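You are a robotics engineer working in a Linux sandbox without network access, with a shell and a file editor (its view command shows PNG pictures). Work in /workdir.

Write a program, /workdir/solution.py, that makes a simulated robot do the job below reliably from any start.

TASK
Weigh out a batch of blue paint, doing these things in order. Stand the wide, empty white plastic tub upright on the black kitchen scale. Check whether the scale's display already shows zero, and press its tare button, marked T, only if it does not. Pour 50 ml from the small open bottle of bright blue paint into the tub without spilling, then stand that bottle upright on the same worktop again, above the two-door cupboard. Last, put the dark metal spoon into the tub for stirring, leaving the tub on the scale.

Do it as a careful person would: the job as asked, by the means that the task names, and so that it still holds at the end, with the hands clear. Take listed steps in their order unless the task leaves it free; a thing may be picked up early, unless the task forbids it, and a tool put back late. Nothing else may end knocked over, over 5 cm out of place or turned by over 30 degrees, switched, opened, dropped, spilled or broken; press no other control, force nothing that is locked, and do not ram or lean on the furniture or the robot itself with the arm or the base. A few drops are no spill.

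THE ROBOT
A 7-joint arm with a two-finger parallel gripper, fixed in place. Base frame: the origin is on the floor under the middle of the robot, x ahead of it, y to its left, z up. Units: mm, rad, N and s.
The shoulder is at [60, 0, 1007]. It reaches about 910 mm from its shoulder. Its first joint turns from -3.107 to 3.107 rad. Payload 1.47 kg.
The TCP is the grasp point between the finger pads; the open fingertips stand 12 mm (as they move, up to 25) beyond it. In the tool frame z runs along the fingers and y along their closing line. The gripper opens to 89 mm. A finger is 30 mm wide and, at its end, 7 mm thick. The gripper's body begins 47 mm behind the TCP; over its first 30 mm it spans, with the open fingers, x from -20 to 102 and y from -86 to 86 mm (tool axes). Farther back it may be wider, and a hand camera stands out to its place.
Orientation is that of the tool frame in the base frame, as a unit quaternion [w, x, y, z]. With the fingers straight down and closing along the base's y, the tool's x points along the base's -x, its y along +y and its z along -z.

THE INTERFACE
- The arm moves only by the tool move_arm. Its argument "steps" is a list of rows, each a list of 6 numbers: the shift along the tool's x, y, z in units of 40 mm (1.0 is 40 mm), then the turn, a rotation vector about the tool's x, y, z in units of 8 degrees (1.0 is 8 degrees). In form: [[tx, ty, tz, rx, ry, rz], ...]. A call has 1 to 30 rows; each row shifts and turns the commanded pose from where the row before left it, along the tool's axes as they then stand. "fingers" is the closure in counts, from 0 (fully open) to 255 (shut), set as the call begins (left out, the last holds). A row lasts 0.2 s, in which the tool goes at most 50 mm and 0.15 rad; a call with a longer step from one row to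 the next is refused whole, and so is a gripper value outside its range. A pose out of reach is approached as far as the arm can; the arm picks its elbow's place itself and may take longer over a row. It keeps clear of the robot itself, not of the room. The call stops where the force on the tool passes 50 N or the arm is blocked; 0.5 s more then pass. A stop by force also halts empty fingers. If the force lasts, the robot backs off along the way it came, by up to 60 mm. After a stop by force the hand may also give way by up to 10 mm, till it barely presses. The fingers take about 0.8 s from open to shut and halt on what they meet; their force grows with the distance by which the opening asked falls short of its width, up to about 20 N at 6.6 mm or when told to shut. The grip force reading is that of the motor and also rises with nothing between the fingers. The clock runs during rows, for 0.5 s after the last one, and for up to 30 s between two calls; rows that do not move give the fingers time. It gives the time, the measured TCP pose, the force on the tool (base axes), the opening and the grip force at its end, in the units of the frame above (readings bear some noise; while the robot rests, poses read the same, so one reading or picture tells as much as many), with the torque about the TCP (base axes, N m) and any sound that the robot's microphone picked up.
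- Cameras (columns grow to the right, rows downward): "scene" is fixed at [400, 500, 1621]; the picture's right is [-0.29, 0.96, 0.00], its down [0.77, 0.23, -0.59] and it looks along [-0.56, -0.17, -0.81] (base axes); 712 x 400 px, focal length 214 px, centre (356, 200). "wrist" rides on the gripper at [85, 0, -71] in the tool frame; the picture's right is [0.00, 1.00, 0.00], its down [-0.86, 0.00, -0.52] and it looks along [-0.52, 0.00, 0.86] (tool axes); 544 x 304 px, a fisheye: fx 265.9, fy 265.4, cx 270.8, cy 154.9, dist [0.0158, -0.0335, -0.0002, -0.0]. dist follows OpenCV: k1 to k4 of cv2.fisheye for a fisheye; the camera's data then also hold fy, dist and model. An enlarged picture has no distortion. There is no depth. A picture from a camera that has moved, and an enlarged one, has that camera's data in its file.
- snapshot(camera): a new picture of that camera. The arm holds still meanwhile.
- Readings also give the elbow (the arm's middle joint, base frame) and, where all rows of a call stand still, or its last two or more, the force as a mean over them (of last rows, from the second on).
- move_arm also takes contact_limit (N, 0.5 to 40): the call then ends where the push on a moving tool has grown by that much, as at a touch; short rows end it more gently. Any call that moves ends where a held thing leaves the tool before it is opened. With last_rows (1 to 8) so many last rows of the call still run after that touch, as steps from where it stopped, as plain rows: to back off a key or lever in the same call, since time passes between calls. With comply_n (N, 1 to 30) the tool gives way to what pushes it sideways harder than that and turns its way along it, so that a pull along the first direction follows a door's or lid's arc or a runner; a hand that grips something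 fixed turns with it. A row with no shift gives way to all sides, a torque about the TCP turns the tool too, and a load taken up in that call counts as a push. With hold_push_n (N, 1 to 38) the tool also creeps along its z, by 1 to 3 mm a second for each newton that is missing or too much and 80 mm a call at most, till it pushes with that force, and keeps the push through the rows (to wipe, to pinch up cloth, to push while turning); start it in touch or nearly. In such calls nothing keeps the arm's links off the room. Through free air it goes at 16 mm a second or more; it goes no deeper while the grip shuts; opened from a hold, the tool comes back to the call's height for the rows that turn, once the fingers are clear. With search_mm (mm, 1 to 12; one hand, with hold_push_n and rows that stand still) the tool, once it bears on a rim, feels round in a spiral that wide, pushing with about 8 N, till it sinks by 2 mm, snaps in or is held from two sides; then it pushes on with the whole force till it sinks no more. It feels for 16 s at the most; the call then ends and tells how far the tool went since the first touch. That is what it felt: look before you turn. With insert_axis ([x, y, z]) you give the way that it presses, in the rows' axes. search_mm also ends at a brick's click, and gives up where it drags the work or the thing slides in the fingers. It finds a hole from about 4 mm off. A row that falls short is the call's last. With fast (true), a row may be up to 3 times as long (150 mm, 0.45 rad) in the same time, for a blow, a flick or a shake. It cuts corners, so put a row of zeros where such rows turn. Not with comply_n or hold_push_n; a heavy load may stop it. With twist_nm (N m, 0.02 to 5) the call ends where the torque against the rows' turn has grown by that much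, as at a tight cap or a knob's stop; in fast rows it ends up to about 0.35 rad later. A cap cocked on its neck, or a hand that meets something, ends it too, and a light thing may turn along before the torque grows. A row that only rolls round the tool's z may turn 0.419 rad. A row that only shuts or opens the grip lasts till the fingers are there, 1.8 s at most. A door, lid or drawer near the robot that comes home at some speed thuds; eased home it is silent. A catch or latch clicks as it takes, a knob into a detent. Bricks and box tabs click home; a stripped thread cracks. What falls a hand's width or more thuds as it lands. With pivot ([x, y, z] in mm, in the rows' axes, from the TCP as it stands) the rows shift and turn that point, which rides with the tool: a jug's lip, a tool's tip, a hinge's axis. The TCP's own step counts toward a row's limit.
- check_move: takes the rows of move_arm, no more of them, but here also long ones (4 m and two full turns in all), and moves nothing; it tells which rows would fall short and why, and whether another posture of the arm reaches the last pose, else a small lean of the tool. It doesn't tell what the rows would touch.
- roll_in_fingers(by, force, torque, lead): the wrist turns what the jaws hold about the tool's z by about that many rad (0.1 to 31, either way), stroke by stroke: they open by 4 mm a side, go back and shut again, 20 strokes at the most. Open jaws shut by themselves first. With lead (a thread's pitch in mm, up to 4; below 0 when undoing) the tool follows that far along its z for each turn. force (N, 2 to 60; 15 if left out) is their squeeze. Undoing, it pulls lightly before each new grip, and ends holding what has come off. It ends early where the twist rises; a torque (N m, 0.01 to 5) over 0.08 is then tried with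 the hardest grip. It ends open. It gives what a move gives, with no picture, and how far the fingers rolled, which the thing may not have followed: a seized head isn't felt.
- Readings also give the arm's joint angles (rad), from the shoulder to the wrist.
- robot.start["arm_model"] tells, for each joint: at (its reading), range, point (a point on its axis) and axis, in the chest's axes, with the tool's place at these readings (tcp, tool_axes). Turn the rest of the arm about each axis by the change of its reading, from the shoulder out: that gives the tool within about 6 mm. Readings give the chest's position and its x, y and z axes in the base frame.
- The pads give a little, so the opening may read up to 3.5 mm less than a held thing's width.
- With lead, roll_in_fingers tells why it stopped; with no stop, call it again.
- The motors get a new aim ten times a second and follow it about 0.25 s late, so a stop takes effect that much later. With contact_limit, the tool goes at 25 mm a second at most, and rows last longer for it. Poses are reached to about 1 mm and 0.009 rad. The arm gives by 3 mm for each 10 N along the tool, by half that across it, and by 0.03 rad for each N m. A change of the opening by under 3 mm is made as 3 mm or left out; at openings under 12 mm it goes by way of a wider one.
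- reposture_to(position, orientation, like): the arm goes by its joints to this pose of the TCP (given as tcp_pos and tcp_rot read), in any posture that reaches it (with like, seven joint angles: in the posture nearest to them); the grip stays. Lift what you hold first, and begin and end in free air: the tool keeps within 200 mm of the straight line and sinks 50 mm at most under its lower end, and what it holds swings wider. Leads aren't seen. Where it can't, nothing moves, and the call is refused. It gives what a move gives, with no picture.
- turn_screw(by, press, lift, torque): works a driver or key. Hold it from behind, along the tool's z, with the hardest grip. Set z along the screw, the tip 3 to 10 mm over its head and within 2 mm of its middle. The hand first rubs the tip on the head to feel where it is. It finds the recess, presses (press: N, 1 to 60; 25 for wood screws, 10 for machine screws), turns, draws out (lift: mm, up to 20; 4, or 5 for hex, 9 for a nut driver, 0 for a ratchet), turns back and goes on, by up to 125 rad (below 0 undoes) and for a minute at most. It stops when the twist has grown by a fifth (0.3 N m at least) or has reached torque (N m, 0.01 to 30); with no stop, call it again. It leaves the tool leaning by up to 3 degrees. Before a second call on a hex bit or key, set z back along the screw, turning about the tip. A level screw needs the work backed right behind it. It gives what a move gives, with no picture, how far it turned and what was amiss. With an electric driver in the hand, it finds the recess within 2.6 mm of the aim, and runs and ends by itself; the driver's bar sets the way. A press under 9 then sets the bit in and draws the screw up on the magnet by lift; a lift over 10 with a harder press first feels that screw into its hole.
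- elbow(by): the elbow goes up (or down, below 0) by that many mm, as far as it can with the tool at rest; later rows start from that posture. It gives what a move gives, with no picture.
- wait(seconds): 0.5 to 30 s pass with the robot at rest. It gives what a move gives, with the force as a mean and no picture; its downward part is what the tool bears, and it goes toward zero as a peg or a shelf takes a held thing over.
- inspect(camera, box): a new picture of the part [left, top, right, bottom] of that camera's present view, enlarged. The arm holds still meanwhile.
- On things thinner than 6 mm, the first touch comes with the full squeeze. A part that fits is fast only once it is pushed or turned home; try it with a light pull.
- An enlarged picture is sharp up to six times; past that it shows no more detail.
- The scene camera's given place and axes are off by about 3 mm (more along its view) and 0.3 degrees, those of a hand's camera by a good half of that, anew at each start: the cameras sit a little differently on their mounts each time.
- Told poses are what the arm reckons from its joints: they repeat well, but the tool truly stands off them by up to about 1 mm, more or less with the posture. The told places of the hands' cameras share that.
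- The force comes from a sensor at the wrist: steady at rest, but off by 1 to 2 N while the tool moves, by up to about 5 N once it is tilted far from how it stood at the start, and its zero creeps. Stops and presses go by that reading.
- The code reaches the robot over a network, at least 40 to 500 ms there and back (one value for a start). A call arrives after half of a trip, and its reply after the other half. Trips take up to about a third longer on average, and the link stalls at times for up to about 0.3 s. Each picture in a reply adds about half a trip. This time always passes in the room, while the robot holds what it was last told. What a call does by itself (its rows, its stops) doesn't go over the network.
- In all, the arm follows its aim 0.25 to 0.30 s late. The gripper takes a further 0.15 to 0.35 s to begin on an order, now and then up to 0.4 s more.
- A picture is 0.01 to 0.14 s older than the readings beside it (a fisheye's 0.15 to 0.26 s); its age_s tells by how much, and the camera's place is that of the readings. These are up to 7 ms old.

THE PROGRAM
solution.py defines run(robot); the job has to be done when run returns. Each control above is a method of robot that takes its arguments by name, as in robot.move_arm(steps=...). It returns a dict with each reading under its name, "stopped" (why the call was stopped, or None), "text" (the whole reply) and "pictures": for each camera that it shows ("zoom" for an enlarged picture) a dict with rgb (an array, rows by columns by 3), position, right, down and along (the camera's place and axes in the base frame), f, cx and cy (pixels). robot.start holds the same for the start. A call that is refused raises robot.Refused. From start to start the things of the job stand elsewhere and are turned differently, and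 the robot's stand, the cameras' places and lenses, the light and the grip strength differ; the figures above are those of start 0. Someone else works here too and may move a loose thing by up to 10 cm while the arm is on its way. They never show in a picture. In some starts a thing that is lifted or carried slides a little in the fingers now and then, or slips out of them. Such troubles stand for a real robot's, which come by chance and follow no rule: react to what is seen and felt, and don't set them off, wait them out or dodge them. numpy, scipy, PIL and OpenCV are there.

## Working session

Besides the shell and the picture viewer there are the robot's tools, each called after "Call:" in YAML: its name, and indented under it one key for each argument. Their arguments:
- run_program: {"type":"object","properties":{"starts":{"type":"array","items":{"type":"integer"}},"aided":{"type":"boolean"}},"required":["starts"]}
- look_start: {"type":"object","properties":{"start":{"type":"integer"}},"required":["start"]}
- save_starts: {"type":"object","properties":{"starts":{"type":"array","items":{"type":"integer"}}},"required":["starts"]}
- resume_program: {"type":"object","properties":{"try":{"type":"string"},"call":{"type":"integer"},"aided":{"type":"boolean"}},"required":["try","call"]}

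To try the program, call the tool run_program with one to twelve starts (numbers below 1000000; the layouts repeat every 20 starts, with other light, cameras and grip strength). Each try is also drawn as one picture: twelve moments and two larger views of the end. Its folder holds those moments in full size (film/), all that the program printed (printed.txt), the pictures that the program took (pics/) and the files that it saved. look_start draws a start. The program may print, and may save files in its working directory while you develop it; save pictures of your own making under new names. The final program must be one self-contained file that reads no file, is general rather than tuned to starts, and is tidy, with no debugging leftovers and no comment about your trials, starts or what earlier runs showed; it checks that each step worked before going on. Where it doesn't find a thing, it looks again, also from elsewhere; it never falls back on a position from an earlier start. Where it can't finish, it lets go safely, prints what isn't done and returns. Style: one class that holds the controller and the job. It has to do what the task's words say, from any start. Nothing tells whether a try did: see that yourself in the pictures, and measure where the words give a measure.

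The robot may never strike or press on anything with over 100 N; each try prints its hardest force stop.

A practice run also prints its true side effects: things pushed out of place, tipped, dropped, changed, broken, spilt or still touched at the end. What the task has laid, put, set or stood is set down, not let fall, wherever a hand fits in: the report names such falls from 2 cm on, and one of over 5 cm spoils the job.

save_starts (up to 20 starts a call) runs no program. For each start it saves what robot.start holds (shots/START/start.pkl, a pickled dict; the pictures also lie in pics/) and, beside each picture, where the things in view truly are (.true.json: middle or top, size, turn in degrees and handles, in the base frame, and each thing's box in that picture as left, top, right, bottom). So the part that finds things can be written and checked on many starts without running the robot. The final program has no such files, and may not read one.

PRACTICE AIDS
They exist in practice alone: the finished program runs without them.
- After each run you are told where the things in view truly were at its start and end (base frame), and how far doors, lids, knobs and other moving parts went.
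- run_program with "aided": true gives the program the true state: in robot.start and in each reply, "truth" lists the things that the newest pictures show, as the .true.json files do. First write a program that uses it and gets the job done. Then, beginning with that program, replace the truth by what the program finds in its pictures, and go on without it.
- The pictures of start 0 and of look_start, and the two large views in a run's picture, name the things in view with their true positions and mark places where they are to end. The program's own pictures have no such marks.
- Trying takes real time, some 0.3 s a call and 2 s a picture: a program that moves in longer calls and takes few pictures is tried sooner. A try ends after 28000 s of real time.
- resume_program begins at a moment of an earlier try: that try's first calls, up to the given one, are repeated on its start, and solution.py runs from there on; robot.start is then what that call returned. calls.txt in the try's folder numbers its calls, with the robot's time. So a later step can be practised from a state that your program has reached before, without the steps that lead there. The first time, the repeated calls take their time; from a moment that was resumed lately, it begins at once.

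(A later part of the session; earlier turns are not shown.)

```bash
cd /workdir && cat src/a_head.py src/b_core.py
```

```text
"""Weigh out a batch of blue paint.

The tub goes onto the scale, the scale is tared if need be, 50 ml are poured by
its display, the bottle goes back onto the worktop and the spoon into the tub.
Lengths are in mm, angles in rad and poses in the robot's base frame.
"""
import itertools

import cv2
import numpy as np
from scipy import ndimage, optimize
from scipy.spatial.transform import Rotation

UP = np.array([0.0, 0.0, 1.0])
DEG = np.pi / 180

# The batch: the paint is a tenth denser than water. No paint runs below the first tilt.
BATCH_ML, PAINT_G_PER_ML = 50.0, 1.1
BATCH_G = BATCH_ML * PAINT_G_PER_ML
FIRST_TILT, LAST_TILT = 52 * DEG, 92 * DEG
STREAM_G, SPOON_G = 8.0, 30.0

# The things. Places on the scale count from the middle of its pan, to the right
# and away from its reader; places on the spoon from its middle toward the handle.
WORKTOP_Z = 870.0
TUB_HEIGHT, TUB_RIM, TUB_FOOT = 120.0, 62.0, 48.0
BOTTLE_HEIGHT, BOTTLE_BODY, BOTTLE_NECK, BOTTLE_SHOULDER = 120.0, 24.5, 20.0, 88.0
BOTTLE_WALL, BOTTLE_MOUTH = 1.2, 19.0
SCALE_HEIGHT, SCALE_MIDDLE, SCALE_HALF = 18.0, (0.0, -18.0), (85.0, 110.0)
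DISPLAY_MIDDLE, DISPLAY_HALF = (0.0, -104.0), (30.25, 12.0)
BUTTON_MIDDLE, BUTTON_HEIGHT = (55.0, -104.0), 3.0
SPOON_HALF, SPOON_BOWL_MIDDLE, SPOON_BOWL_HALF = 77.5, -47.0, (31.0, 19.5)
SPOON_TIP = (-SPOON_HALF, 0.0, 9.0)
LOW_CLUTTER, TALL_CLUTTER = 45.0, 220.0

# The display's figures, their pitch, and where the middle of a lone one lies on the display.
FIGURES = (
    "   .:::.       .::       ..::.      .:::.         :::   .:::::::.     .::.    .......:.    .:::.      .:::.   ",
    "  :#####:     :###:     :#####+    :#####+       :###.  :#######+   .+####+  .#########.  :#####+.   :#####:  ",
    " .##+++##.  .+####:    :###++##+  :##++###+     .####.  :##+:+++:   +##++##+  ++++++###. :##+:+##+  :##++###. ",
    " :##.  ##+  :#+:##:    +##.  +##. +#+   +##     +#+##.  +#+        :##:  +++        +#+  +##.  +##. +#+. .##+ ",
    " +#+   +##  :: .##:    :::   :##. .:.   +##.   :#+:##.  +#+        +#+             :##.  +##   :##..##:   +##.",
    " ##+   :##.    .##:          +##       .+#+   .##.:##.  +#+:+++.   +#+ .:.        .##:   :##.  +#+ .##:   :##.",
    ".##+   :##.    .##:         :##:     ++##+.   +#: :##.  +#######:  ##++####.      +#+.    :##+##+.  ##+   +##.",
    ".##:   :##.    .##:        +##+      +###:   :#+  :##.  +##+:+###  ###+:+###     .##:     :#####+.  +##+:+###.",
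    ".##+   :##.    .##:      .+##+       ::+##+ .+#.  :##.  ...   +##. ###.  +##.    +#+.    :##:..+##  .+####+##.",
    " ##+   :##.    .##:     .+##:           :##.:##:::+##+:       .##: ##+   .##:   .##:     ##+   .##:   :::.:##.",
    " +#+   +#+     .##:    .+##:     .:+.   .##::########## ...   :##: +#+   .##:   :##.    .##+   .##:       +## ",
    " :##. .##+     .##:    :##:      .###   +##..:::::+##::.##+   +##. :##.  +##.   +##.     ##+   :##: +#+  .##+ ",
    "  ###+###.  :+++###++: #########. +###++##+       :##.  +###++##:   +##++##+    +#+      :##+::##+. :###+###. ",
    "  .#####:   +########: #########:  +#####+.       :##.   +#####:    .+####+.   .##+       +#####+.   +####+.  ",
    "    .:.      ......... .........    ..::.          ..     ..:..       .::.      ...         .::.      .::.    ",
)
FIGURE_PITCH, FIGURE_MIDDLE = 12.2, (-9.8, 2.2)

# The score from which a find is trusted.
SURE = {"tub": 0.36, "scale": 0.54, "bottle": 0.25, "spoon": 0.55}

# The robot. The arm is kept inside these joint angles, where it moves predictably.
FULL_OPENING = 89.0
JOINTS_LOW = np.array([-2.8, -1.5, -1.9, 0.62, -2.6, -1.1, -2.8])
JOINTS_HIGH = np.array([2.8, 1.5, 1.9, 2.85, 2.6, 2.7, 2.8])
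SURVEY_STEP, STATION_HEIGHT, STATION_REACHES = 10 * DEG, 360.0, (380.0, 330.0, 430.0)
RIM_OPENING, BOTTLE_OPENING, SPOON_OPENING, SPOON_RELEASE = 44.0, 74.0, 36.0, 24.0
LIP_SHORT, EASY_REACH, SPOON_HOVER = 14.0, 650.0, TUB_HEIGHT + 48
# Grips of the bottle: the tool's pitch, its height, and how far it stays short of the axis.
BOTTLE_GRIPS = ((35 * DEG, 67, 3), (46 * DEG, 62, 8), (57 * DEG, 84, 6), (68 * DEG, 86, 2))
MOST_TROUBLES = 8


def unit(azimuth):
    """Level unit vectors."""
    return np.stack([np.cos(azimuth), np.sin(azimuth), np.zeros_like(azimuth, float)], -1)


def bearing(vector):
    return np.arctan2(vector[..., 1], vector[..., 0])


def wrap(angle):
    return (angle + np.pi) % (2 * np.pi) - np.pi


def turn(axis, angle):
    """Rotation matrices about unit axes."""
    vectors = np.asarray(axis) * np.asarray(angle, float)[..., None]
    matrices = Rotation.from_rotvec(vectors.reshape(-1, 3)).as_matrix()
    return matrices.reshape(vectors.shape + (3,))


def turn_vector(matrices):
    vectors = Rotation.from_matrix(matrices.reshape(-1, 3, 3)).as_rotvec()
    return vectors.reshape(matrices.shape[:-1])


def inverse(matrices):
    return np.swapaxes(matrices, -1, -2)


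def apply(matrices, vectors):
    return np.einsum("...ij,...j->...i", matrices, vectors)


def tool_axes(azimuth, pitch, roll=0.0):
    """The tool pointing along an azimuth and pitched down; at no roll its camera is on top."""
    return turn(UP, azimuth) @ turn([0, 1, 0], np.pi / 2 + pitch) @ turn(UP, np.pi + roll)


def combinations(*options):
    """One array for each list of options, together holding every combination."""
    return [a.ravel() for a in np.meshgrid(*options, indexing="ij")]


def blur(image, sigma):
    return cv2.GaussianBlur(np.asarray(image, np.float32), (0, 0), sigma)


class PaintJob:
    """The robot's controller, and the job that it does."""

    def __init__(self, robot):
        self.robot = robot
        self.note(robot.start)
        model = robot.start["arm_model"]
        axes = np.array(robot.start["chest axes"]).T
        chest = np.array(robot.start["chest position"])
        self.model_angles = np.array(model["at"])
        self.model_points = np.array(model["point"]) @ axes.T + chest
        self.model_axes = np.array(model["axis"]) @ axes.T
        self.model_axes /= np.linalg.norm(self.model_axes, axis=1, keepdims=True)
        self.model_tcp = axes @ model["tcp"] + chest
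        self.model_tool = Rotation.from_matrix(axes @ np.array(model["tool_axes"]).T).as_matrix()
        self.shoulder = self.model_points[0]
        lens = robot.start["pictures"]["wrist"]
        self.lens = {key: lens[key] for key in ("f", "fy", "cx", "cy", "dist", "model") if key in lens}
        self.lens_size = lens["rgb"].shape[1::-1]
        self.lens_place = (np.array(lens["position"]) - self.p) @ self.R
        self.lens_axes = {key: np.array(lens[key]) @ self.R for key in ("right", "down", "along")}
        self.first_azimuth = self.azimuth_of(self.p)
        self.tint, self.brightness = np.ones(3, np.float32), 150.0
        self.things = {}
        self.clutter = None
        self.load = None
        self.way, self.tilt = None, 0.0
        self.aim, self.shunned = None, []
        self.paint = 0
        self.vain_surveys = 0

    # ------------------------------------------------------------------ the arm

    def note(self, reply):
        """Keeps the readings of a reply."""
        self.p = np.array(reply["tcp_pos"], float)
        self.R = Rotation.from_quat(np.roll(reply["tcp_rot"], -1)).as_matrix()
        self.q = np.array(reply["joint angles"], float)
        self.opening = reply["opening"]
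        return reply

    def azimuth_of(self, point):
        return bearing(point - self.shoulder)

    def forward(self, q):
        """For rows of joint angles: TCP, tool axes, and each joint's point and axis."""
        R = np.broadcast_to(np.eye(3), (len(q), 3, 3))
        shift = np.zeros((len(q), 3))
        points, axes = np.empty((2, len(q), 7, 3))
        for joint, (point, axis) in enumerate(zip(self.model_points, self.model_axes)):
            points[:, joint], axes[:, joint] = R @ point + shift, R @ axis
            angle = (q[:, joint] - self.model_angles[joint])[:, None, None]
            cross = np.cross(np.eye(3), axis)
            R = R @ (np.eye(3) + np.sin(angle) * cross + (1 - np.cos(angle)) * (cross @ cross))
            shift = points[:, joint] - R @ point
        return R @ self.model_tcp + shift, R @ self.model_tool, points, axes

    def solve(self, q, p, R, rounds=3):
        """The joint angles nearest to q at the poses, and how far these are still missed."""
        lever = 300.0
        for _ in range(rounds):
            tcp, tool, points, axes = self.forward(q)
            error = np.c_[(p - tcp) / lever, turn_vector(R @ inverse(tool))]
            rates = np.concatenate([np.cross(axes, tcp[:, None] - points) / lever, axes], 2)
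            pull = np.linalg.solve(inverse(rates) @ rates + 1e-3 * np.eye(6), error[..., None])
            q = q + (rates @ pull)[..., 0]
        return q, np.linalg.norm(error, axis=1) * lever

    def rehearse(self, p, R, q=None):
        """Joint angles along paths (path, pose, ...), and each path's least room in the joints."""
        q = np.array(np.broadcast_to(self.q if q is None else q, (len(p), 7)))
        low = np.minimum(JOINTS_LOW, q - 0.02)
        high = np.maximum(JOINTS_HIGH, q + 0.02)
        joints = np.zeros(p.shape[:2] + (7,))
        room = np.full(len(p), 0.4)
        for i in range(p.shape[1]):
            alive = np.flatnonzero(room > 0)
            if len(alive):
                new, missed = self.solve(q[alive], p[alive, i], R[alive, i])
                lost = (missed > 2) | (np.abs(new - q[alive]).max(1) > 0.5)
                spare = np.minimum(new - low[alive], high[alive] - new).min(1)
                room[alive] = np.where(lost, -1, np.minimum(room[alive], spare))
                q[alive] = new
            joints[:, i] = q
        return joints, room

    def path(self, *poses, winding=0):
        """Paths of short steps through poses, each of which may be a batch of choices.

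        They curve round the shoulder, and turn about the vertical by the short way,
        or by the long way in the legs where winding is set.
        """
        count = max(len(np.reshape(part, (-1,) + tail)) for pose in poses
                    for part, tail in zip(pose, ((3,), (3, 3))))
        poses = [(np.broadcast_to(p, (count, 3)), np.broadcast_to(R, (count, 3, 3))) for p, R in poses]
        winding = np.broadcast_to(winding, (count, len(poses) - 1))
        places, axes = [poses[0][0][:, None]], [poses[0][1][:, None]]
        for leg, ((p0, R0), (p1, R1)) in enumerate(zip(poses, poses[1:])):
            change = R1 @ inverse(R0)
            quaternion = Rotation.from_matrix(change).as_quat()
            yaw = wrap(2 * np.arctan2(quaternion[:, 2], quaternion[:, 3]))
            swing = turn_vector(turn(UP, -yaw) @ change)
            yaw = yaw - winding[:, leg] * 2 * np.pi * np.sign(yaw)
            length = np.linalg.norm(p1 - p0, axis=1)
            steps = max(length.max() / 22, (np.abs(yaw) + np.linalg.norm(swing, axis=1)).max() / 0.16)
            t = np.linspace(0, 1, int(steps) + 2)[1:]
            line = p0[:, None] + (p1 - p0)[:, None] * t[:, None]
            r0, r1 = (np.linalg.norm((p - self.shoulder)[:, :2], axis=1)[:, None] for p in (p0, p1))
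            a0, a1 = self.azimuth_of(p0)[:, None], self.azimuth_of(p1)[:, None]
            arc = self.shoulder + unit(a0 + wrap(a1 - a0) * t) * (r0 + (r1 - r0) * t)[..., None]
            line[..., :2] = np.where((length > 150)[:, None, None], arc[..., :2], line[..., :2])
            places.append(line)
            axes.append(turn(UP, yaw[:, None] * t) @ turn(swing[:, None], t) @ R0[:, None])
        return np.concatenate(places, 1), np.concatenate(axes, 1)

    # ------------------------------------------------------------------ keeping clear

    @staticmethod
    def fingertip(opening):
        """How far the fingertips stand beyond the TCP."""
        return 25 - 13 * (abs(opening - 10) / (FULL_OPENING - 10)) ** 2.2

    @staticmethod
    def counts(opening):
        return int(np.clip(round(255 * (1 - opening / FULL_OPENING)), 0, 255))

    def finger_boxes(self, opening):
        """Pads, knuckles and outer links as (low corner, high corner) in the tool's axes."""
        tip, y = self.fingertip(opening), opening / 2
        one = np.array([[(-15, y, tip - 38), (15, y + 9, tip)],
                        [(-13, y - 4, -47), (13, y + 19, tip - 36)],
                        [(-8, y, -80), (8, y + 41, -40)]])
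        return np.concatenate([one, one * [1, -1, 1]])

    @staticmethod
    def box_points(boxes, spacing=24):
        points = []
        for low, high in np.asarray(boxes, float):
            sides = [np.linspace(a, b, int(abs(b - a) / spacing) + 2) for a, b in zip(low, high)]
            points += list(itertools.product(*sides))
        return np.array(points)

    def hand_boxes(self, opening):
        body = [[(-21, -46, -62), (21, 46, -47)], [(-29, -55, -108), (29, 55, -85)],
                [(-38, -52, -150), (38, 52, -130)], [(-58, -18, -118), (-40, 18, -78)],
                [(68, -18, -92), (102, 18, -54)], [(40, -7, -120), (60, 7, -97)]]
        return np.concatenate([body, self.finger_boxes(opening)])

    def hand_points(self, opening):
        return self.box_points(self.hand_boxes(opening))

    def hand_gaps(self, p, R, opening, points):
        """For poses of the tool, how far the hand stays from some points."""
        boxes, points = self.hand_boxes(opening), ((points - p[:, None]) @ R)[..., None, :]
        outside = np.maximum(boxes.min(1) - points, points - boxes.max(1)).clip(0)
        return np.linalg.norm(outside, axis=-1).min((1, 2))

    @staticmethod
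    def beside_or_above(sideways, above):
        """The distance from an upright thing, given those from its outline and its top."""
        outside = np.hypot(np.maximum(sideways, 0), np.maximum(above, 0))
        return outside + np.minimum(np.maximum(sideways, above), 0)

    def distance(self, points, skip=()):
        """How far points are from the worktop and what stands on it, bar the skipped things."""
        height = points[..., 2] - WORKTOP_Z
        nearest = np.full(height.shape, 200.0) if "worktop" in skip else np.minimum(height, 200.0)
        for name, (place, yaw) in self.things.items():
            if name in skip or name == "spoon":
                continue
            x, y, z = (points[..., i] - place[i] for i in range(3))
            if name == "scale":
                u = x * np.cos(yaw) + y * np.sin(yaw) - SCALE_MIDDLE[0]
                v = y * np.cos(yaw) - x * np.sin(yaw) - SCALE_MIDDLE[1]
                sideways, top = np.maximum(np.abs(u) - SCALE_HALF[0], np.abs(v) - SCALE_HALF[1]), 0
            elif name == "tub":
                radius = TUB_FOOT + (TUB_RIM + 1 - TUB_FOOT) * np.clip(z / TUB_HEIGHT, 0, 1)
                sideways, top = np.hypot(x, y) - radius, TUB_HEIGHT
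            else:
                sideways, top = np.hypot(x, y) - BOTTLE_BODY, BOTTLE_HEIGHT
            nearest = np.minimum(nearest, self.beside_or_above(sideways, z - top))
        if self.clutter is not None and "clutter" not in skip:
            for top, gaps in self.clutter["gaps"]:
                nearest = np.minimum(nearest, self.beside_or_above(self.on_map(gaps, points), height - top))
        return nearest

    def on_map(self, layer, points):
        """The values of a layer of the worktop's map at points."""
        cell = np.rint((points[..., :2] - self.clutter["corner"]) / self.clutter["pitch"]).astype(int)
        return layer[cell[..., 1].clip(0, len(layer) - 1), cell[..., 0].clip(0, layer.shape[1] - 1)]

    def arm_gaps(self, joints):
        """For rows of joint angles, the least distance of wrist, forearm and elbow."""
        tcp, tool, points, axes = self.forward(joints)
        elbow, wrist = points[:, 3], points[:, 5]
        balls = [(tcp - tool[..., 2] * back, 50) for back in (170, 210, 250)]
        balls += [(wrist + axes[:, 5] * side, 50) for side in (-55, 0, 55)]
        balls += [(wrist + (elbow - wrist) * t, 70) for t in np.linspace(0.25, 1, 5)]
        return np.min([self.distance(centres) - radius for centres, radius in balls], 0)

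    def gaps(self, p, R, points, skip=()):
        """For each pose of a path, the least distance of points that ride with the tool."""
        return self.distance(points @ inverse(R) + p[:, None], skip).min(1)

    def moving_points(self, opening=None):
        """The hand and what it holds, in the tool's axes."""
        hand = self.hand_points(self.opening if opening is None else opening)
        return hand if self.load is None else np.concatenate([hand, self.load["points"]])

    def route(self, p, R, skip=(), like=None, margin=25.0):
        """A clear path to a pose, ending in a posture like the given one, or None.

        Ways that rise, swerve or turn the long way round are tried beside the direct one.
        Near its ends a way need be no clearer than these are.
        """
        p0, R0, points = self.p, self.R, self.moving_points()
        inward = -unit(self.azimuth_of((p0 + p) / 2))
        for rises, swerves in (([0, 40], [0, 60]), ([0, 40, 90, 140, 200, 260], [-110, -55, 0, 60, 120, 190])):
            rise, swerve, long_way = combinations(rises, swerves, [0, 1])
            top = np.maximum(min(p0[2], p[2]) + rise, max(p0[2], p[2]))
            above0, above1 = (a + UP * np.minimum(top - a[2], rise)[:, None] for a in (p0, p))
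            winding = np.outer(long_way, [0, 1, 0])
            places, axes = self.path((p0, R0), (above0, R0), (above1, R), (p, R), winding=winding)
            run = np.linalg.norm(np.diff(places[..., :2], axis=1, prepend=places[:, :1, :2]), axis=2).cumsum(1)
            bulge = np.sin(np.pi * run / np.maximum(run[:, -1:], 1)) * np.minimum(run[:, -1:] / 150, 1)
            places = places + inward * (swerve[:, None] * bulge)[..., None]
            joints, room = self.rehearse(places, axes)
            if like is not None:
                room[np.abs(joints[:, -1] - like).max(1) > 1.5] = -1
            cost = rise + 0.6 * np.abs(swerve) + 30 * long_way - 250 * room
            if self.load is not None:
                cost += 400 * (self.on_map(self.clutter["inset"], places) < 0).mean(1)
            cost[room <= 0] = np.inf
            for i in np.flatnonzero(room > 0):
                gap = np.minimum(self.gaps(places[i], axes[i], points, skip), self.arm_gaps(joints[i]))
                funnel = np.min([gap[end] - 3 + 0.25 * (np.linalg.norm(places[i] - places[i, end], axis=1) - 50).clip(0)
                                 for end in (0, -1)], 0)
                needed = np.minimum(funnel, np.clip(min(gap[0], gap[-1]) - 3, 2, margin))
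                cost[i] += 3 * (np.minimum(funnel, 1.8 * margin) - gap).max() if np.all(gap >= needed) else np.inf
            if np.isfinite(cost.min()):
                return places[cost.argmin()], axes[cost.argmin()]
        return None

    def rank(self, poses, cost, points, skip=(), start=None, least=2.0):
        """Orders choices of a sequence of poses by cost, clearance and room in the joints.

        Gives (cost, choice, joint angles at its first pose, at its last) for those that can be done.
        """
        p0, R0, q0 = start or (self.p, self.R, self.q)
        choice = np.tile(np.flatnonzero(np.isfinite(cost)), 2)
        if not len(choice):
            return []
        long_way = np.arange(len(choice)) >= len(choice) / 2
        poses = [(p[choice], R[choice]) for p, R in poses]
        joints, room = self.rehearse(*self.path((p0, R0), poses[0], winding=long_way[:, None]), q0)
        alive = room > 0
        if not alive.any():
            return []
        choice, long_way, first = choice[alive], long_way[alive], joints[alive, -1]
        poses = [(p[alive], R[alive]) for p, R in poses]
        joints, room = self.rehearse(*self.path(poses[0], *poses), first)
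        p, R = (np.stack(part, 1) for part in zip(*poses))
        gap = np.array([min(self.gaps(p[i], R[i], points, skip).min(), self.arm_gaps(joints[i, ::3]).min())
                        if room[i] > 0 else -np.inf for i in range(len(p))])
        total = cost[choice] + 10 * long_way + 8 / (room.clip(0) + 0.05) + 1500 / (gap.clip(0, 60) + 8)
        for place, axes in self.shunned:
            apart = np.linalg.norm(p[:, 0] - place, axis=1) / 80 + np.linalg.norm(turn_vector(R[:, 0] @ axes.T), axis=1)
            total += 150 * np.exp(-2 * apart ** 2)
        return [(total[i], choice[i], first[i], joints[i, -1]) for i in np.argsort(total)
                if room[i] > 0 and gap[i] >= least]

    # ------------------------------------------------------------------ moving

    def rows(self, places, axes, speed, spin):
        """Rows of move_arm from the present pose along a path, at mm and rad a row."""
        places = np.concatenate([[self.p], np.reshape(places, (-1, 3))])
        axes = np.concatenate([[self.R], np.reshape(axes, (-1, 3, 3))])
        shifts, turns = np.diff(places, axis=0), turn_vector(inverse(axes[:-1]) @ axes[1:])
        lasts = np.maximum(np.linalg.norm(shifts, axis=1) / speed, np.linalg.norm(turns, axis=1) / spin)
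        ends = np.r_[0, np.cumsum(lasts + 1e-9)]
        count = int(np.ceil(ends[-1]))
        pace = np.ones(count) if count < 4 else np.r_[0.35, 0.7, np.ones(count - 2), 0.7, 0.35]
        times = np.r_[0, np.cumsum(pace)] * ends[-1] / pace.sum()
        leg = np.clip(np.searchsorted(ends, times, "right") - 1, 0, len(lasts) - 1)
        part = np.clip((times - ends[leg]) / np.diff(ends)[leg], 0, 1)
        p, R = places[leg] + shifts[leg] * part[:, None], axes[leg] @ turn(turns[leg], part)
        return np.c_[apply(inverse(R[:-1]), np.diff(p, axis=0)) / 40,
                     turn_vector(inverse(R[:-1]) @ R[1:]) / (8 * DEG)].tolist()

    def follow(self, places, axes, speed=32.0, spin=0.11, **options):
        """Moves along a path, and checks that its end was reached."""
        rows = self.rows(places, axes, speed, spin) + [[0.0] * 6]
        for first in range(0, len(rows), 30):
            reply = self.note(self.robot.move_arm(steps=rows[first:first + 30], **options))
            if reply["stopped"]:
                raise RuntimeError("the arm was stopped: " + str(reply["stopped"]))
        missed = np.linalg.norm(self.p - np.reshape(places, (-1, 3))[-1])
        twisted = np.linalg.norm(turn_vector(self.R.T @ np.reshape(axes, (-1, 3, 3))[-1]))
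        if missed > 8 or twisted > 4 * DEG:
            raise RuntimeError("the arm fell short of its aim")

    def go(self, p, R, skip=(), margin=25.0, **options):
        """Moves to a pose by a clear way."""
        way = self.route(p, R, skip, margin=margin)
        if way is None:
            raise RuntimeError("there is no clear way for the arm")
        self.follow(*way, **options)

    def go_to_best(self, ranking, pose, margin=25.0, **options):
        """Moves to the first pose of the best ranked choice that has a clear way, and gives that choice."""
        for share, (_, choice, posture, _) in itertools.product((1.0, 0.6), ranking[:8]):
            way = self.route(pose[0][choice], pose[1][choice], like=posture, margin=share * margin)
            if way and self.feasible(*way):
                self.aim = (pose[0][choice], pose[1][choice])
                self.follow(*way, **options)
                return choice
        raise RuntimeError("there is no clear way for the arm")

    def shift(self, vector, **options):
        self.follow(self.p + vector, self.R, **options)

    def feasible(self, places, axes):
        """Whether the robot itself expects to follow a path."""
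        picks = np.unique(np.linspace(0, len(places) - 1, 29).round().astype(int))
        p, R = np.concatenate([[self.p], places[picks]]), np.concatenate([[self.R], axes[picks]])
        rows = np.c_[apply(inverse(R[:-1]), np.diff(p, axis=0)) / 40,
                     turn_vector(inverse(R[:-1]) @ R[1:]) / (8 * DEG)]
        return "would fall short" not in self.robot.check_move(steps=rows.tolist())["text"]

    def touch(self, vector, force, speed=2.0):
        """Moves slowly by a vector until something is felt, and tells whether it was."""
        rows = self.rows(self.p + vector, self.R, max(speed, np.linalg.norm(vector) / 27), 0.1)
        return bool(self.note(self.robot.move_arm(steps=rows, contact_limit=force))["stopped"])

    def set_fingers(self, opening):
        self.note(self.robot.move_arm(steps=[[0.0] * 6] * 6, fingers=self.counts(opening)))

    def rest(self, seconds=0.5):
        self.note(self.robot.wait(seconds=seconds))

    def station(self, azimuth, farther=0.0):
        """A pose high over the worktop, with the camera looking down on it; elsewhere after each vain survey."""
        reach = STATION_REACHES[self.vain_surveys % len(STATION_REACHES)] + farther
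        place = self.shoulder + unit(np.float64(azimuth)) * reach
        place[2] = WORKTOP_Z + STATION_HEIGHT
        return place, tool_axes(azimuth, 46 * DEG)

    def go_to_station(self, azimuth):
        """Brings the empty hand to a station with the elbow straight up, and tells whether that had room."""
        rise = WORKTOP_Z + STATION_HEIGHT - self.p[2]
        if rise > 65:
            here = self.azimuth_of(self.p)
            poses = [self.station(here + side * DEG) for side in (0, 25, -25)]
            poses += [(self.p + UP * rise - unit(here) * inward, self.R) for inward in (120, 70)]
            way = next((way for way in itertools.starmap(self.route, poses) if way and self.feasible(*way)), None)
            if way:
                self.follow(*way)
            else:
                self.shift(UP * (rise - 60) - unit(here) * 60)
        for farther in (0, 40, 80):
            p, R = self.station(azimuth, farther)
            q, _ = self.solve(np.array([[wrap(azimuth), -0.8, 0, 2.25, 0, 0.95, 0]]), p, R, rounds=12)
            quaternion = np.roll(Rotation.from_matrix(R).as_quat(), 1)
            try:
                reply = self.robot.reposture_to(position=p.tolist(), orientation=quaternion.tolist(),
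                                                like=q[0].tolist())
            except self.robot.Refused:
                continue
            if self.note(reply)["stopped"]:
                raise RuntimeError("the arm was stopped: " + str(reply["stopped"]))
            return True
        self.rest()
        return False
```

```bash
cd /workdir && cat src/c_vision.py
```

```text
    # ------------------------------------------------------------------ pictures

    @staticmethod
    def project(view, points):
        """The pixels at which points show in a view."""
        rays = points - view["position"]
        x, y, z = (rays @ view[key] for key in ("right", "down", "along"))
        if view.get("model") == "fisheye":
            off = np.hypot(x, y) + 1e-9
            angle = np.minimum(np.arctan2(off, z), 1.4)
            gain = angle * np.polyval(np.r_[view["dist"][::-1], 1], angle ** 2) / off
        else:
            gain = 1 / np.maximum(z, 1e-3)
        return np.stack([view["cx"] - 0.5 + view["f"] * gain * x,
                         view["cy"] - 0.5 + view.get("fy", view["f"]) * gain * y], -1)

    def sample(self, view, image, points):
        """An image of a view, read off at a grid of points."""
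        pixels = self.project(view, points).clip(-1e4, 1e4).astype(np.float32)
        return cv2.remap(np.asarray(image, np.float32), pixels, None, cv2.INTER_LINEAR)

    def silhouette(self, view, size, bodies):
        """The mask of convex bodies, each given by points, in a view."""
        mask = np.zeros(size[::-1], np.uint8)
        for points in bodies:
            ahead = points[(points - view["position"]) @ view["along"] > 0]
            if len(ahead):
                pixels = self.project(view, ahead).clip(-2e4, 2e4).round().astype(np.int32)
                cv2.fillConvexPoly(mask, cv2.convexHull(pixels), 1)
        return mask

    def camera_at(self, p, R):
        """The hand camera's data with the tool at a pose."""
        axes = {key: R @ axis for key, axis in self.lens_axes.items()}
        return dict(self.lens, position=p + R @ self.lens_place, **axes)

    def open_view(self, view, size, p, R, opening, bodies=()):
        """The part of a hand camera's view that the fingers and some bodies leave free."""
        fingers = [self.box_points([box], 100) @ R.T + p for box in self.finger_boxes(opening)]
        hidden = cv2.dilate(self.silhouette(view, size, fingers + list(bodies)), np.ones((9, 9), np.uint8))
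        if view.get("model") == "fisheye":
            rows, columns = np.indices(hidden.shape)
            hidden[np.hypot(columns - size[0] / 2, rows - size[1] / 2) > 0.49 * size[0]] = 1
        return 1 - hidden

    def prepare(self, picture):
        view = {key: np.asarray(value) if isinstance(value, list) else value for key, value in picture.items()}
        view["size"] = view["rgb"].shape[1::-1]
        held = [self.load["points"] @ self.R.T + self.p] if self.load else []
        view["free"] = self.open_view(view, view["size"], self.p, self.R, self.opening, held)
        view["grey"] = view["rgb"].astype(np.float32).mean(2)
        return view

    def look(self):
        self.rest()
        return self.prepare(self.robot.snapshot(camera="wrist")["pictures"]["wrist"])

    def look_closely(self, point, radius):
        """An enlarged picture of the ball round a point, or None if that is out of view."""
        camera = self.camera_at(self.p, self.R)
        pixel = self.project(camera, point)
        half = max(radius * camera["f"] / np.linalg.norm(point - camera["position"]), 30)
        box = np.clip([pixel - half, pixel + half], 0, self.lens_size).round().astype(int)
        if np.any(box[1] - box[0] < half):
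            return None
        return self.prepare(self.robot.inspect(camera="wrist", box=box.ravel().tolist())["pictures"]["zoom"])

    @staticmethod
    def grid(middle, z, half, pitch, yaw=0.0):
        """Points of a level square; its columns run along yaw."""
        steps = np.arange(-round(half / pitch), round(half / pitch) + 1) * pitch
        columns, rows = np.meshgrid(steps, steps)
        return ([middle[0], middle[1], z] + columns[..., None] * unit(yaw)
                + rows[..., None] * unit(yaw + np.pi / 2))

    @staticmethod
    def rings(place, axes, profile, count=24):
        """Points on a round thing, given as (radius, height) pairs along its z axis."""
        around = unit(np.linspace(0, 2 * np.pi, count, endpoint=False))
        return np.concatenate([around * radius + UP * height for radius, height in profile]) @ axes.T + place

    def tub_points(self, place):
        return self.rings(place, np.eye(3), [(TUB_FOOT, 0), (55, 60), (TUB_RIM + 1, TUB_HEIGHT)])

    def bottle_points(self, place, axes=np.eye(3)):
        profile = [(BOTTLE_BODY, z) for z in np.linspace(0, BOTTLE_SHOULDER, 6)]
        return self.rings(place, axes, profile + [(BOTTLE_NECK, 104), (BOTTLE_NECK, BOTTLE_HEIGHT)], 12)

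    def on_scale(self, spot, scale=None):
        place, yaw = scale or self.things["scale"]
        spot = np.asarray(spot, float)
        return place + spot[..., :1] * unit(yaw) + spot[..., 1:] * unit(yaw + np.pi / 2)

    def scale_points(self, place):
        corners = self.box_points([[np.subtract(SCALE_MIDDLE, SCALE_HALF), np.add(SCALE_MIDDLE, SCALE_HALF)]], 45)
        top = self.on_scale(corners, (place, self.things["scale"][1]))
        return np.concatenate([top, top - UP * SCALE_HEIGHT])

    def mosaic(self, views, images, points, share=0.5, masks=None):
        """Lays images of views over a grid: a quantile of their values, and how many views saw each point."""
        layers = np.array([self.sample(view, image, points) for view, image in zip(views, images)])
        masks = masks or [view["free"] for view in views]
        seen = np.array([self.sample(view, mask, points) > 0.99 for view, mask in zip(views, masks)])
        count = seen.sum(0)
        ordered = np.sort(np.where(seen, layers, np.inf), 0)
        rank = (np.maximum(count - 1, 0) * share).round().astype(int)
        return np.where(count > 0, np.take_along_axis(ordered, rank[None], 0)[0], 0), count

    def unhidden(self, view, names):
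        """The part of a view that is hidden neither by the hand nor by the named things."""
        shapes = {"tub": self.tub_points, "bottle": self.bottle_points, "scale": self.scale_points}
        bodies = [shapes[name](self.things[name][0]) for name in names if name in self.things]
        return view["free"] & (1 - cv2.dilate(self.silhouette(view, view["size"], bodies), np.ones((7, 7), np.uint8)))

    @staticmethod
    def match(image, seen, points, pattern, reach, yaws):
        """Where a pattern correlates best with an image over a grid: (score, place, yaw).

        pattern(u, v) gives its values and their weights, within reach of its origin.
        """
        pitch = np.linalg.norm(points[0, 1] - points[0, 0])
        steps = np.arange(-round(reach / pitch), round(reach / pitch) + 1) * pitch
        x, y = np.meshgrid(steps, steps)
        seen = seen.astype(np.float32)
        image = (image - np.median(image[seen > 0]) if seen.any() else image).astype(np.float32) * seen
        best = (-1.0, None, None)
        for yaw in yaws:
            value, weight = pattern(x * np.cos(yaw) + y * np.sin(yaw), y * np.cos(yaw) - x * np.sin(yaw))
            weight = weight / weight.sum()

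            def total(a, b):
                return cv2.filter2D(a, -1, b.astype(np.float32), borderType=cv2.BORDER_CONSTANT)

            cover = np.maximum(total(seen, weight), 1e-3)
            mean_i, mean_p = total(image, weight) / cover, total(seen, weight * value) / cover
            spread_i = np.maximum(total(image ** 2, weight) / cover - mean_i ** 2, 0) + 0.01
            spread_p = np.maximum(total(seen, weight * value ** 2) / cover - mean_p ** 2, 0) + 0.01
            score = (total(image, weight * value) / cover - mean_i * mean_p) / np.sqrt(spread_i * spread_p)
            score = score * np.minimum(cover / 0.85, 1)
            at = np.unravel_index(score.argmax(), score.shape)
            if score[at] > best[0]:
                best = (float(score[at]), points[at].copy(), wrap(yaw))
        return best

    # ------------------------------------------------------------------ finding the things

    def find_tub(self, views, middle, half, floor):
        """The tub standing at a height, found by its round rim: (score, place, yaw)."""
        for pitch, width in ((2.5, 2.5), (1.0, 1.6)):
            points = self.grid(middle, floor + TUB_HEIGHT, half + 75, pitch)
            offsets = self.grid([0, 0], 0, 70, pitch)
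            ring = np.exp(-0.5 * ((np.linalg.norm(offsets, axis=2) - TUB_RIM + 0.5) / width) ** 2)
            ring, twice = (ring / ring.sum()).astype(np.float32), (2 * bearing(offsets)).astype(np.float32)
            fields = np.zeros((3,) + points.shape[:2], np.float32)
            for view in views:
                seen = cv2.erode(self.sample(view, view["free"], points), np.ones((5, 5), np.uint8)) > 0.99
                gy, gx = np.gradient(blur(self.sample(view, np.log(view["grey"] + 10), points), 0.8) / pitch)
                strength = gx ** 2 + gy ** 2 + 0.015 ** 2
                fields += np.array([(gx ** 2 - gy ** 2) / strength, 2 * gx * gy / strength, seen]) * seen
            along, across, cover = (cv2.filter2D(field, -1, kernel, borderType=cv2.BORDER_CONSTANT) for field, kernel
                                    in zip(fields, (ring * np.cos(twice), ring * np.sin(twice), ring)))
            score = (along + across) / np.maximum(cover, min(0.6 * len(views), 3))
            at = np.unravel_index(score.argmax(), score.shape)
            middle, half = points[at], 8
        return float(score[at]), middle - UP * TUB_HEIGHT, 0.0

    @staticmethod
    def scale_pattern(u, v):
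        """The scale's front: a light display and a T on black, and the light worktop round it."""
        def within(middle, half):
            return np.clip(0.5 - np.maximum(np.abs(u - middle[0]) - half[0], np.abs(v - middle[1]) - half[1]) / 2, 0, 1)

        v = v + DISPLAY_MIDDLE[1]
        display, body = within(DISPLAY_MIDDLE, DISPLAY_HALF), within(SCALE_MIDDLE, SCALE_HALF)
        text = within(DISPLAY_MIDDLE, (22, 10))
        light = display + 1 - body + 0.6 * within(BUTTON_MIDDLE, (2, 4))
        near = within(DISPLAY_MIDDLE, np.add(DISPLAY_HALF, 8))
        return light, within((0, -100), (100, 42)) * (1 + 5 * near) * (1 - 0.8 * text)

    def find_scale(self, views, middle, half, yaws):
        """The scale, with its display near a point: (score, middle of its pan, yaw)."""
        images = [np.log(view["grey"] + 10) for view in views]
        masks = [self.unhidden(view, ["tub", "bottle"]) for view in views]
        for pitch in (4.0, 1.0):
            points = self.grid(middle, WORKTOP_Z + SCALE_HEIGHT, half + 110, pitch)
            image, count = self.mosaic(views, images, points, 0.3, masks)
            score, middle, yaw = self.match(image, count > 0, points, self.scale_pattern, 110, yaws)
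            half, yaws = 8, yaw + np.arange(-6, 7) * DEG
        return score, self.on_scale(np.negative(DISPLAY_MIDDLE), (middle, yaw)), yaw

    def paint_in(self, view):
        """How blue each pixel is, and which ones tell: not the hidden, the black of a label or a glint in the paint."""
        red, green, blue = np.moveaxis(blur(view["rgb"], 0.7) / self.tint, 2, 0)
        blueness = np.clip(np.minimum(blue - red, 1.5 * (green - red)) / (blue + red + 12) / 0.3, 0, 1)
        black = green < 0.27 * self.brightness
        covered = ndimage.binary_fill_holes(black | (blueness > 0.5)) & (blueness < 0.5)
        covered = cv2.morphologyEx(covered.astype(np.uint8), cv2.MORPH_OPEN, np.ones((3, 3), np.uint8))
        sees_into_tub = view["position"][2] > WORKTOP_Z + 2 * TUB_HEIGHT
        return blueness, self.unhidden(view, ["tub"] if sees_into_tub else []) & (1 - covered)

    def paint_outline(self, view, blueness, mask, point):
        """The extent of the blue patch round a point, as (directions, reaches in px), where it is unhidden."""
        blue = cv2.morphologyEx(((blueness > 0.6) & (mask > 0)).astype(np.uint8),
                                cv2.MORPH_OPEN, np.ones((3, 3), np.uint8))
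        around = self.silhouette(view, view["size"], [self.rings(point, np.eye(3), [(20, -30), (20, 30)])])
        labels, _ = ndimage.label(blue)
        pixels = np.argwhere(np.isin(labels, labels[(around > 0) & (blue > 0)]))[:, ::-1]
        if len(pixels) < 40:
            return np.zeros((0, 2)), np.zeros(0)
        directions = unit(np.linspace(0, 2 * np.pi, 32, endpoint=False))[:, :2]
        tips = pixels[(pixels @ directions.T).argmax(0)]
        inner = cv2.erode(mask, np.ones((7, 7), np.uint8), borderValue=0)[tips[:, 1], tips[:, 0]] > 0
        return directions[inner], (tips * directions).sum(1)[inner] + 0.5

    def find_bottle(self, views, middle, half):
        """The bottle, found by the upright column of paint in it: (score, place, yaw)."""
        paints = [self.paint_in(view) for view in views]
        points = self.grid(middle, WORKTOP_Z, half, 4.0)
        votes, cover = np.zeros((2,) + points.shape[:2])
        for view, (blueness, mask) in zip(views, paints):
            for z in (8, 22, 36, 50):
                seen = self.sample(view, mask, points + UP * z)
                votes += seen * self.sample(view, blueness, points + UP * z)
                cover += seen
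        score = blur(votes, 2.5) / np.maximum(blur(cover, 2.5), min(1.2 * len(views), 6))
        at = np.unravel_index(score.argmax(), score.shape)
        outlines = [self.paint_outline(view, *paint, points[at] + UP * 40) for view, paint in zip(views, paints)]
        if sum(len(reaches) for _, reaches in outlines) < 12:
            return 0.0, points[at], 0.0

        def misfit(guess):
            radius = BOTTLE_BODY - BOTTLE_WALL
            column = self.rings([guess[0], guess[1], WORKTOP_Z], np.eye(3), [(radius, 2), (radius, guess[2])], 48)
            return np.concatenate([((self.project(view, column) @ directions.T).max(0) - reaches)
                                   * np.linalg.norm(column.mean(0) - view["position"]) / view["f"]
                                   for view, (directions, reaches) in zip(views, outlines)])

        fit = min((optimize.least_squares(misfit, [*guess[:2], 70], loss="cauchy", f_scale=1.5)
                   for guess in (points[at], middle)), key=lambda fit: fit.cost)
        agrees = np.mean(np.abs(fit.fun) < 4) if 25 < fit.x[2] < BOTTLE_HEIGHT else 0
        return float(min(score[at], agrees)), np.array([*fit.x[:2], WORKTOP_Z]), 0.0

    @staticmethod
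    def spoon_pattern(u, v):
        """The spoon's outline from above, with a margin of worktop."""
        bowl = (np.hypot((u - SPOON_BOWL_MIDDLE) / SPOON_BOWL_HALF[0], v / SPOON_BOWL_HALF[1]) - 1) * SPOON_BOWL_HALF[1]
        width = np.interp(u, [-16, 0, 66, SPOON_HALF], [3.2, 2.2, 6.6, 3.5])
        handle = np.maximum(np.abs(v) - width, np.abs(u - 30) - SPOON_HALF + 30)
        weight = np.where(bowl < 2, 1.0, 3.0 * (handle < 8) + 1.0 * (bowl < 10))
        return np.clip(0.5 - np.minimum(bowl, handle) / 3, 0, 1), weight

    def metal(self, view):
        """How much darker or browner than the worktop round it each pixel is."""
        rgb = blur(view["rgb"], 0.7) / self.tint
        grey = rgb.mean(2)
        size = int(100 * view["f"] / (view["position"][2] - WORKTOP_Z) / 4) | 1
        small = cv2.resize(grey, None, fx=0.25, fy=0.25, interpolation=cv2.INTER_AREA)
        ground = cv2.resize(ndimage.percentile_filter(small, 70, size=min(size, 61)), view["size"])
        brown = (rgb[..., 0] - rgb[..., 2]) / (rgb[..., 0] + rgb[..., 2] + 10)
        return np.clip(np.maximum((1 - grey / (ground + 1) - 0.2) / 0.45, (brown - 0.04) / 0.16), 0, 1)

    def find_spoon(self, views, middle, half):
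        """The spoon lying on the worktop: (score, its middle, yaw of its handle)."""
        images = [self.metal(view) for view in views]
        masks = [self.unhidden(view, ["tub", "bottle"]) for view in views]
        yaws = np.arange(0, 360, 6) * DEG
        for pitch in (3.2, 1.0):
            points = self.grid(middle, WORKTOP_Z + 7, half + 90, pitch)
            image, count = self.mosaic(views, images, points, 0.5, masks)
            seen = (count > 0) & (self.on_map(self.clutter["inset"], points) > 3)
            score, middle, yaw = self.match(image, seen, points, self.spoon_pattern, 90, yaws)
            half, yaws = 8, yaw + np.arange(-5, 6) * DEG
        return score, middle - UP * 7, yaw

    # ------------------------------------------------------------------ the display

    def view_margins(self, spots, p, R, opening, bodies=()):
        """For poses of the tool, by how many px the hand camera sees spots past the hand and bodies in it."""
        camera = self.camera_at(np.zeros(3), np.eye(3))
        free = self.open_view(camera, self.lens_size, np.zeros(3), np.eye(3), opening, bodies)
        inside = ndimage.distance_transform_edt(np.pad(free, 1))[1:-1, 1:-1] - ndimage.distance_transform_edt(1 - free)
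        pixels = self.project(camera, (spots - p[:, None]) @ R)
        cells = np.clip(pixels, 0, np.subtract(self.lens_size, 1)).round().astype(int)
        return inside[cells[..., 1], cells[..., 0]] - np.abs(pixels - cells).max(2)

    def display_margin(self, p, R, opening, bodies=()):
        """For poses of the tool, by how many px the hand camera has the display in plain view."""
        spots = self.on_scale(np.c_[tuple(combinations([-30, -12, 6, 20], [-11, 11]))] + DISPLAY_MIDDLE)
        margin = self.view_margins(spots, p, R, opening, bodies)
        rays = (p + R @ self.lens_place)[:, None] - spots
        if "tub" in self.things:
            at_rim = spots + rays * (TUB_HEIGHT / rays[..., 2:]).clip(0, 1)
            beside = np.linalg.norm((at_rim - self.things["tub"][0])[..., :2], axis=2) - TUB_RIM - 3
            margin = np.minimum(margin, 2 * beside)
        slant = np.arccos(rays[..., 2] / np.linalg.norm(rays, axis=2)) / DEG
        return np.minimum(margin, 2 * (58 - slant)).min(1)

    @classmethod
    def display_pattern(cls, u, v):
        light, weight = cls.scale_pattern(u, v)
        return light, weight * (np.abs(u) < DISPLAY_HALF[0] + 6) * (np.abs(v) < DISPLAY_HALF[1] + 6)

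    def read_display(self, view):
        """The grams that the display shows in an enlarged picture, or None if they are not plain."""
        place, yaw = self.things["scale"]
        grey = blur(view["grey"], 0.3 * view["f"] / np.linalg.norm(self.on_scale(DISPLAY_MIDDLE) - view["position"]))
        points = self.grid(self.on_scale(DISPLAY_MIDDLE), place[2], 46, 0.5)
        seen = self.sample(view, view["free"], points) > 0.99
        score, middle, yaw = self.match(self.sample(view, grey, points), seen, points, self.display_pattern, 41,
                                        yaw + np.array([-2, 0, 2]) * DEG)
        if score < 0.4:
            return None
        figures = np.array([[" .:+#".index(mark) for mark in row] for row in FIGURES], np.float32)
        figures = np.hsplit(cv2.resize(figures, None, fx=2, fy=2), 10)
        height, width = figures[0].shape
        columns, rows = np.meshgrid(np.arange(3 * width + 4) - 1.5 * width - 1.5,
                                    height / 2 + 1.5 - np.arange(height + 4))
        spots = np.stack([columns, rows], -1) * FIGURE_PITCH / width + FIGURE_MIDDLE
        face = self.sample(view, grey, self.on_scale(spots, (middle, yaw)))
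        ink = 1 - face / (cv2.morphologyEx(blur(face, 0.7), cv2.MORPH_CLOSE, np.ones((21, 21))) + 1)
        misfits = []
        for grams in range(100):
            text = np.hstack([figures[int(figure)] for figure in str(grams)])
            text = np.pad(text, ((0, 0), ((3 * width - text.shape[1]) // 2, 0)))
            misfits.append(1 - cv2.matchTemplate(ink[:, :text.shape[1] + 4], text, cv2.TM_CCOEFF_NORMED).max())
        best, second = np.argsort(misfits)[:2]
        return int(best) if misfits[best] < min(0.15, misfits[second] / 1.25) else None

    # ------------------------------------------------------------------ the survey

    def bare_worktop(self, views, points):
        """For each pair of neighbouring views, how well both show the same speckle over a grid; -1 if unseen."""
        speckle, seen = [], []
        for view in views:
            image = self.sample(view, np.log(view["grey"] + 10), points)
            detail = blur(image, 0.7) - blur(image, 2.2)
            speckle.append(detail / np.sqrt(blur(detail ** 2, 1.6) + 0.003 ** 2))
            seen.append(cv2.erode(self.sample(view, view["free"], points), np.ones((15, 15), np.uint8)) > 0.99)
        power = [np.maximum(blur(a * a, 3.5), 0.4) for a in speckle]
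        return np.array([np.where(seen[i] & seen[i + 1],
                                  blur(speckle[i] * speckle[i + 1], 3.5) / np.sqrt(power[i] * power[i + 1]), -1)
                         for i in range(len(views) - 1)])

    def map_worktop(self, views, points, pairs):
        """Outlines the worktop, and takes its grey as the measure of the camera's tint and brightness."""
        bare = cv2.morphologyEx((np.sort(pairs, 0)[-2] > 0.55).astype(np.uint8), cv2.MORPH_OPEN, np.ones((15, 15)))
        labels, count = ndimage.label(bare)
        if not count:
            return False
        bare = labels == np.bincount(labels.ravel())[1:].argmax() + 1
        outline = cv2.convexHull(np.argwhere(bare)[:, ::-1].astype(np.int32))
        worktop = cv2.fillConvexPoly(np.zeros(bare.shape, np.uint8), outline, 1)
        inset = ndimage.distance_transform_edt(worktop) - ndimage.distance_transform_edt(1 - worktop)
        pitch = np.linalg.norm(points[0, 1] - points[0, 0])
        self.clutter = {"corner": points[0, 0, :2], "pitch": pitch, "inset": inset * pitch - 8, "gaps": []}
        colours = np.concatenate([self.sample(view, view["rgb"], points)[bare & (pair > 0.55)]
                                  for view, pair in zip(views, pairs)])
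        self.tint = np.median(colours / (colours.mean(1, keepdims=True) + 1), 0).astype(np.float32)
        self.brightness = np.median(colours)
        return True

    def map_clutter(self, views, points, pairs):
        """Maps what else stands on the worktop: tall things hide it from all views, low ones darken it."""
        unseen = -np.ones_like(pairs[:1])
        bare = np.maximum(np.r_[unseen, pairs], np.r_[pairs, unseen])
        masks = [self.unhidden(view, ["tub", "bottle", "scale"]) for view in views]
        inset = self.clutter["inset"]
        usual = np.percentile(pairs[(pairs > -1) & (inset > 0)], 70)
        votes, cover = np.zeros((2,) + points.shape[:2])
        for view, mask, agreement in zip(views, masks, bare):
            seen = ((agreement > -1) * (inset > 0) * self.sample(view, mask, points)).astype(np.float32)
            hidden = (np.clip((0.75 - agreement / usual) / 0.33, 0, 1) * seen).astype(np.float32)
            eye = view["position"] - UP * WORKTOP_Z
            for z in range(10, 110, 15):
                behind = eye[:2] + (points[..., :2] - eye[:2]) * eye[2] / (eye[2] - z)
                cells = ((behind - self.clutter["corner"]) / self.clutter["pitch"]).astype(np.float32)
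                votes += cv2.remap(hidden, cells, None, cv2.INTER_LINEAR)
                cover += cv2.remap(seen, cells, None, cv2.INTER_LINEAR)
        tall = (blur(votes / (cover + 1), 1.5) > 0.64) & (inset > 15)
        dark, count = self.mosaic(views, [self.metal(view) for view in views], points + UP * 15, 0.4, masks)
        spoon, yaw = self.things.get("spoon", (self.shoulder, 0.0))
        along = np.clip((points - spoon) @ unit(yaw), -SPOON_HALF + 15, SPOON_HALF - 15)
        beside_spoon = np.linalg.norm((points - spoon - along[..., None] * unit(yaw))[..., :2], axis=2) < 32
        low = (dark > 0.7) & (count > 1) & (inset > 15) & ~beside_spoon
        unknown = (inset < -120) & (np.linalg.norm((points - self.shoulder)[..., :2], axis=2) > 560)
        for top, taken in ((LOW_CLUTTER, low), (TALL_CLUTTER, tall | unknown)):
            taken = ndimage.binary_opening(taken, iterations=5)
            if taken.any():
                gaps = ndimage.distance_transform_edt(~taken) - ndimage.distance_transform_edt(taken)
                self.clutter["gaps"].append((top, gaps * self.clutter["pitch"] - 5))

    @staticmethod
    def square_round(points):
        """The middle and half side of the square that holds some points."""
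        low, high = points.min(0), points.max(0)
        return (low + high) / 2, (high - low)[:2].max() / 2

    def study(self, views, wanted):
        """Maps the worktop from a sweep of views and finds the wanted things on it."""
        outward = unit(np.array([self.azimuth_of(view["position"]) + side for view in views for side in (-0.4, 0.4)]))
        middle, half = self.square_round(self.shoulder + np.r_[outward * 100, outward * 900])
        points = self.grid(middle, WORKTOP_Z, half, 2.0)
        pairs = self.bare_worktop(views, points)
        for name in wanted:
            self.things.pop(name, None)
        if self.map_worktop(views, points, pairs):
            in_reach = np.linalg.norm((points - self.shoulder)[..., :2], axis=2) < 820
            for name in wanted:
                self.find(name, views, *self.square_round(points[in_reach & (self.clutter["inset"] > -10)]))
            self.map_clutter(views, points, pairs)

    def is_in_mid_air(self, foot):
        """Whether a place is not on what lies under it: the scale where that stands, else the worktop."""
        return "scale" in self.things and abs(self.distance(foot, skip=["tub", "bottle", "clutter"])) > 6

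    def find(self, name, views, middle, half):
        """Looks for a thing round a point in some views, and notes its place if it is there."""
        if name == "tub":
            finds = [self.find_tub(views, middle, half, WORKTOP_Z + floor) for floor in (0, SCALE_HEIGHT)]
            score, place, yaw = max(finds, key=lambda find: find[0] - 0.1 * self.is_in_mid_air(find[1]))
        elif name == "scale":
            known = self.things.get("scale")
            yaws = np.arange(0, 360, 8) * DEG if known is None else known[1] + np.arange(-30, 31, 5) * DEG
            score, place, yaw = self.find_scale(views, self.on_scale(DISPLAY_MIDDLE) if known else middle, half, yaws)
        elif name == "bottle":
            score, place, yaw = self.find_bottle(views, middle, half)
        else:
            score, place, yaw = self.find_spoon(views, middle, half)
        if score > SURE[name]:
            self.things[name] = (place, yaw)
        return score > SURE[name]

    def worktop_goes_on(self, azimuth):
        spots = self.shoulder + unit(azimuth) * np.linspace(250, 750, 11)[:, None]
        return self.clutter is None or self.on_map(self.clutter["inset"], spots).max() > 0

    def survey(self, wanted):
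        """Sweeps the camera ever farther along the worktop, until the wanted things lie well inside the sweep."""
        views, ends, limits = {}, [-2, 2], [-18, 18]
        while True:
            steps = [wrap(self.azimuth_of(place) - self.first_azimuth) / SURVEY_STEP
                     for place, _ in self.things.values()]
            ends = [max(min([ends[0]] + [round(step - 1.4) for step in steps]), limits[0]),
                    min(max([ends[1]] + [round(step + 1.4) for step in steps]), limits[1])]
            if ends[0] in views and ends[1] in views:
                break
            for side, run in enumerate((range(0, ends[0] - 1, -1), range(1, ends[1] + 1))):
                for step in (step for step in run if step not in views):
                    if not self.go_to_station(self.first_azimuth + step * SURVEY_STEP):
                        limits[side] = step + (1, -1)[side]
                        break
                    views[step] = self.look()
            if len(views) < 3:
                raise RuntimeError("the camera cannot be brought over the worktop")
            self.study([views[step] for step in sorted(views)], wanted)
            if any(name not in self.things for name in wanted):
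                ends = [end + more * self.worktop_goes_on(self.first_azimuth + end * SURVEY_STEP)
                        for end, more in zip(ends, (-3, 3))]
        for name in wanted:
            if name not in self.things:
                self.vain_surveys += 1
                raise RuntimeError(f"the {name} is nowhere to be seen")
```

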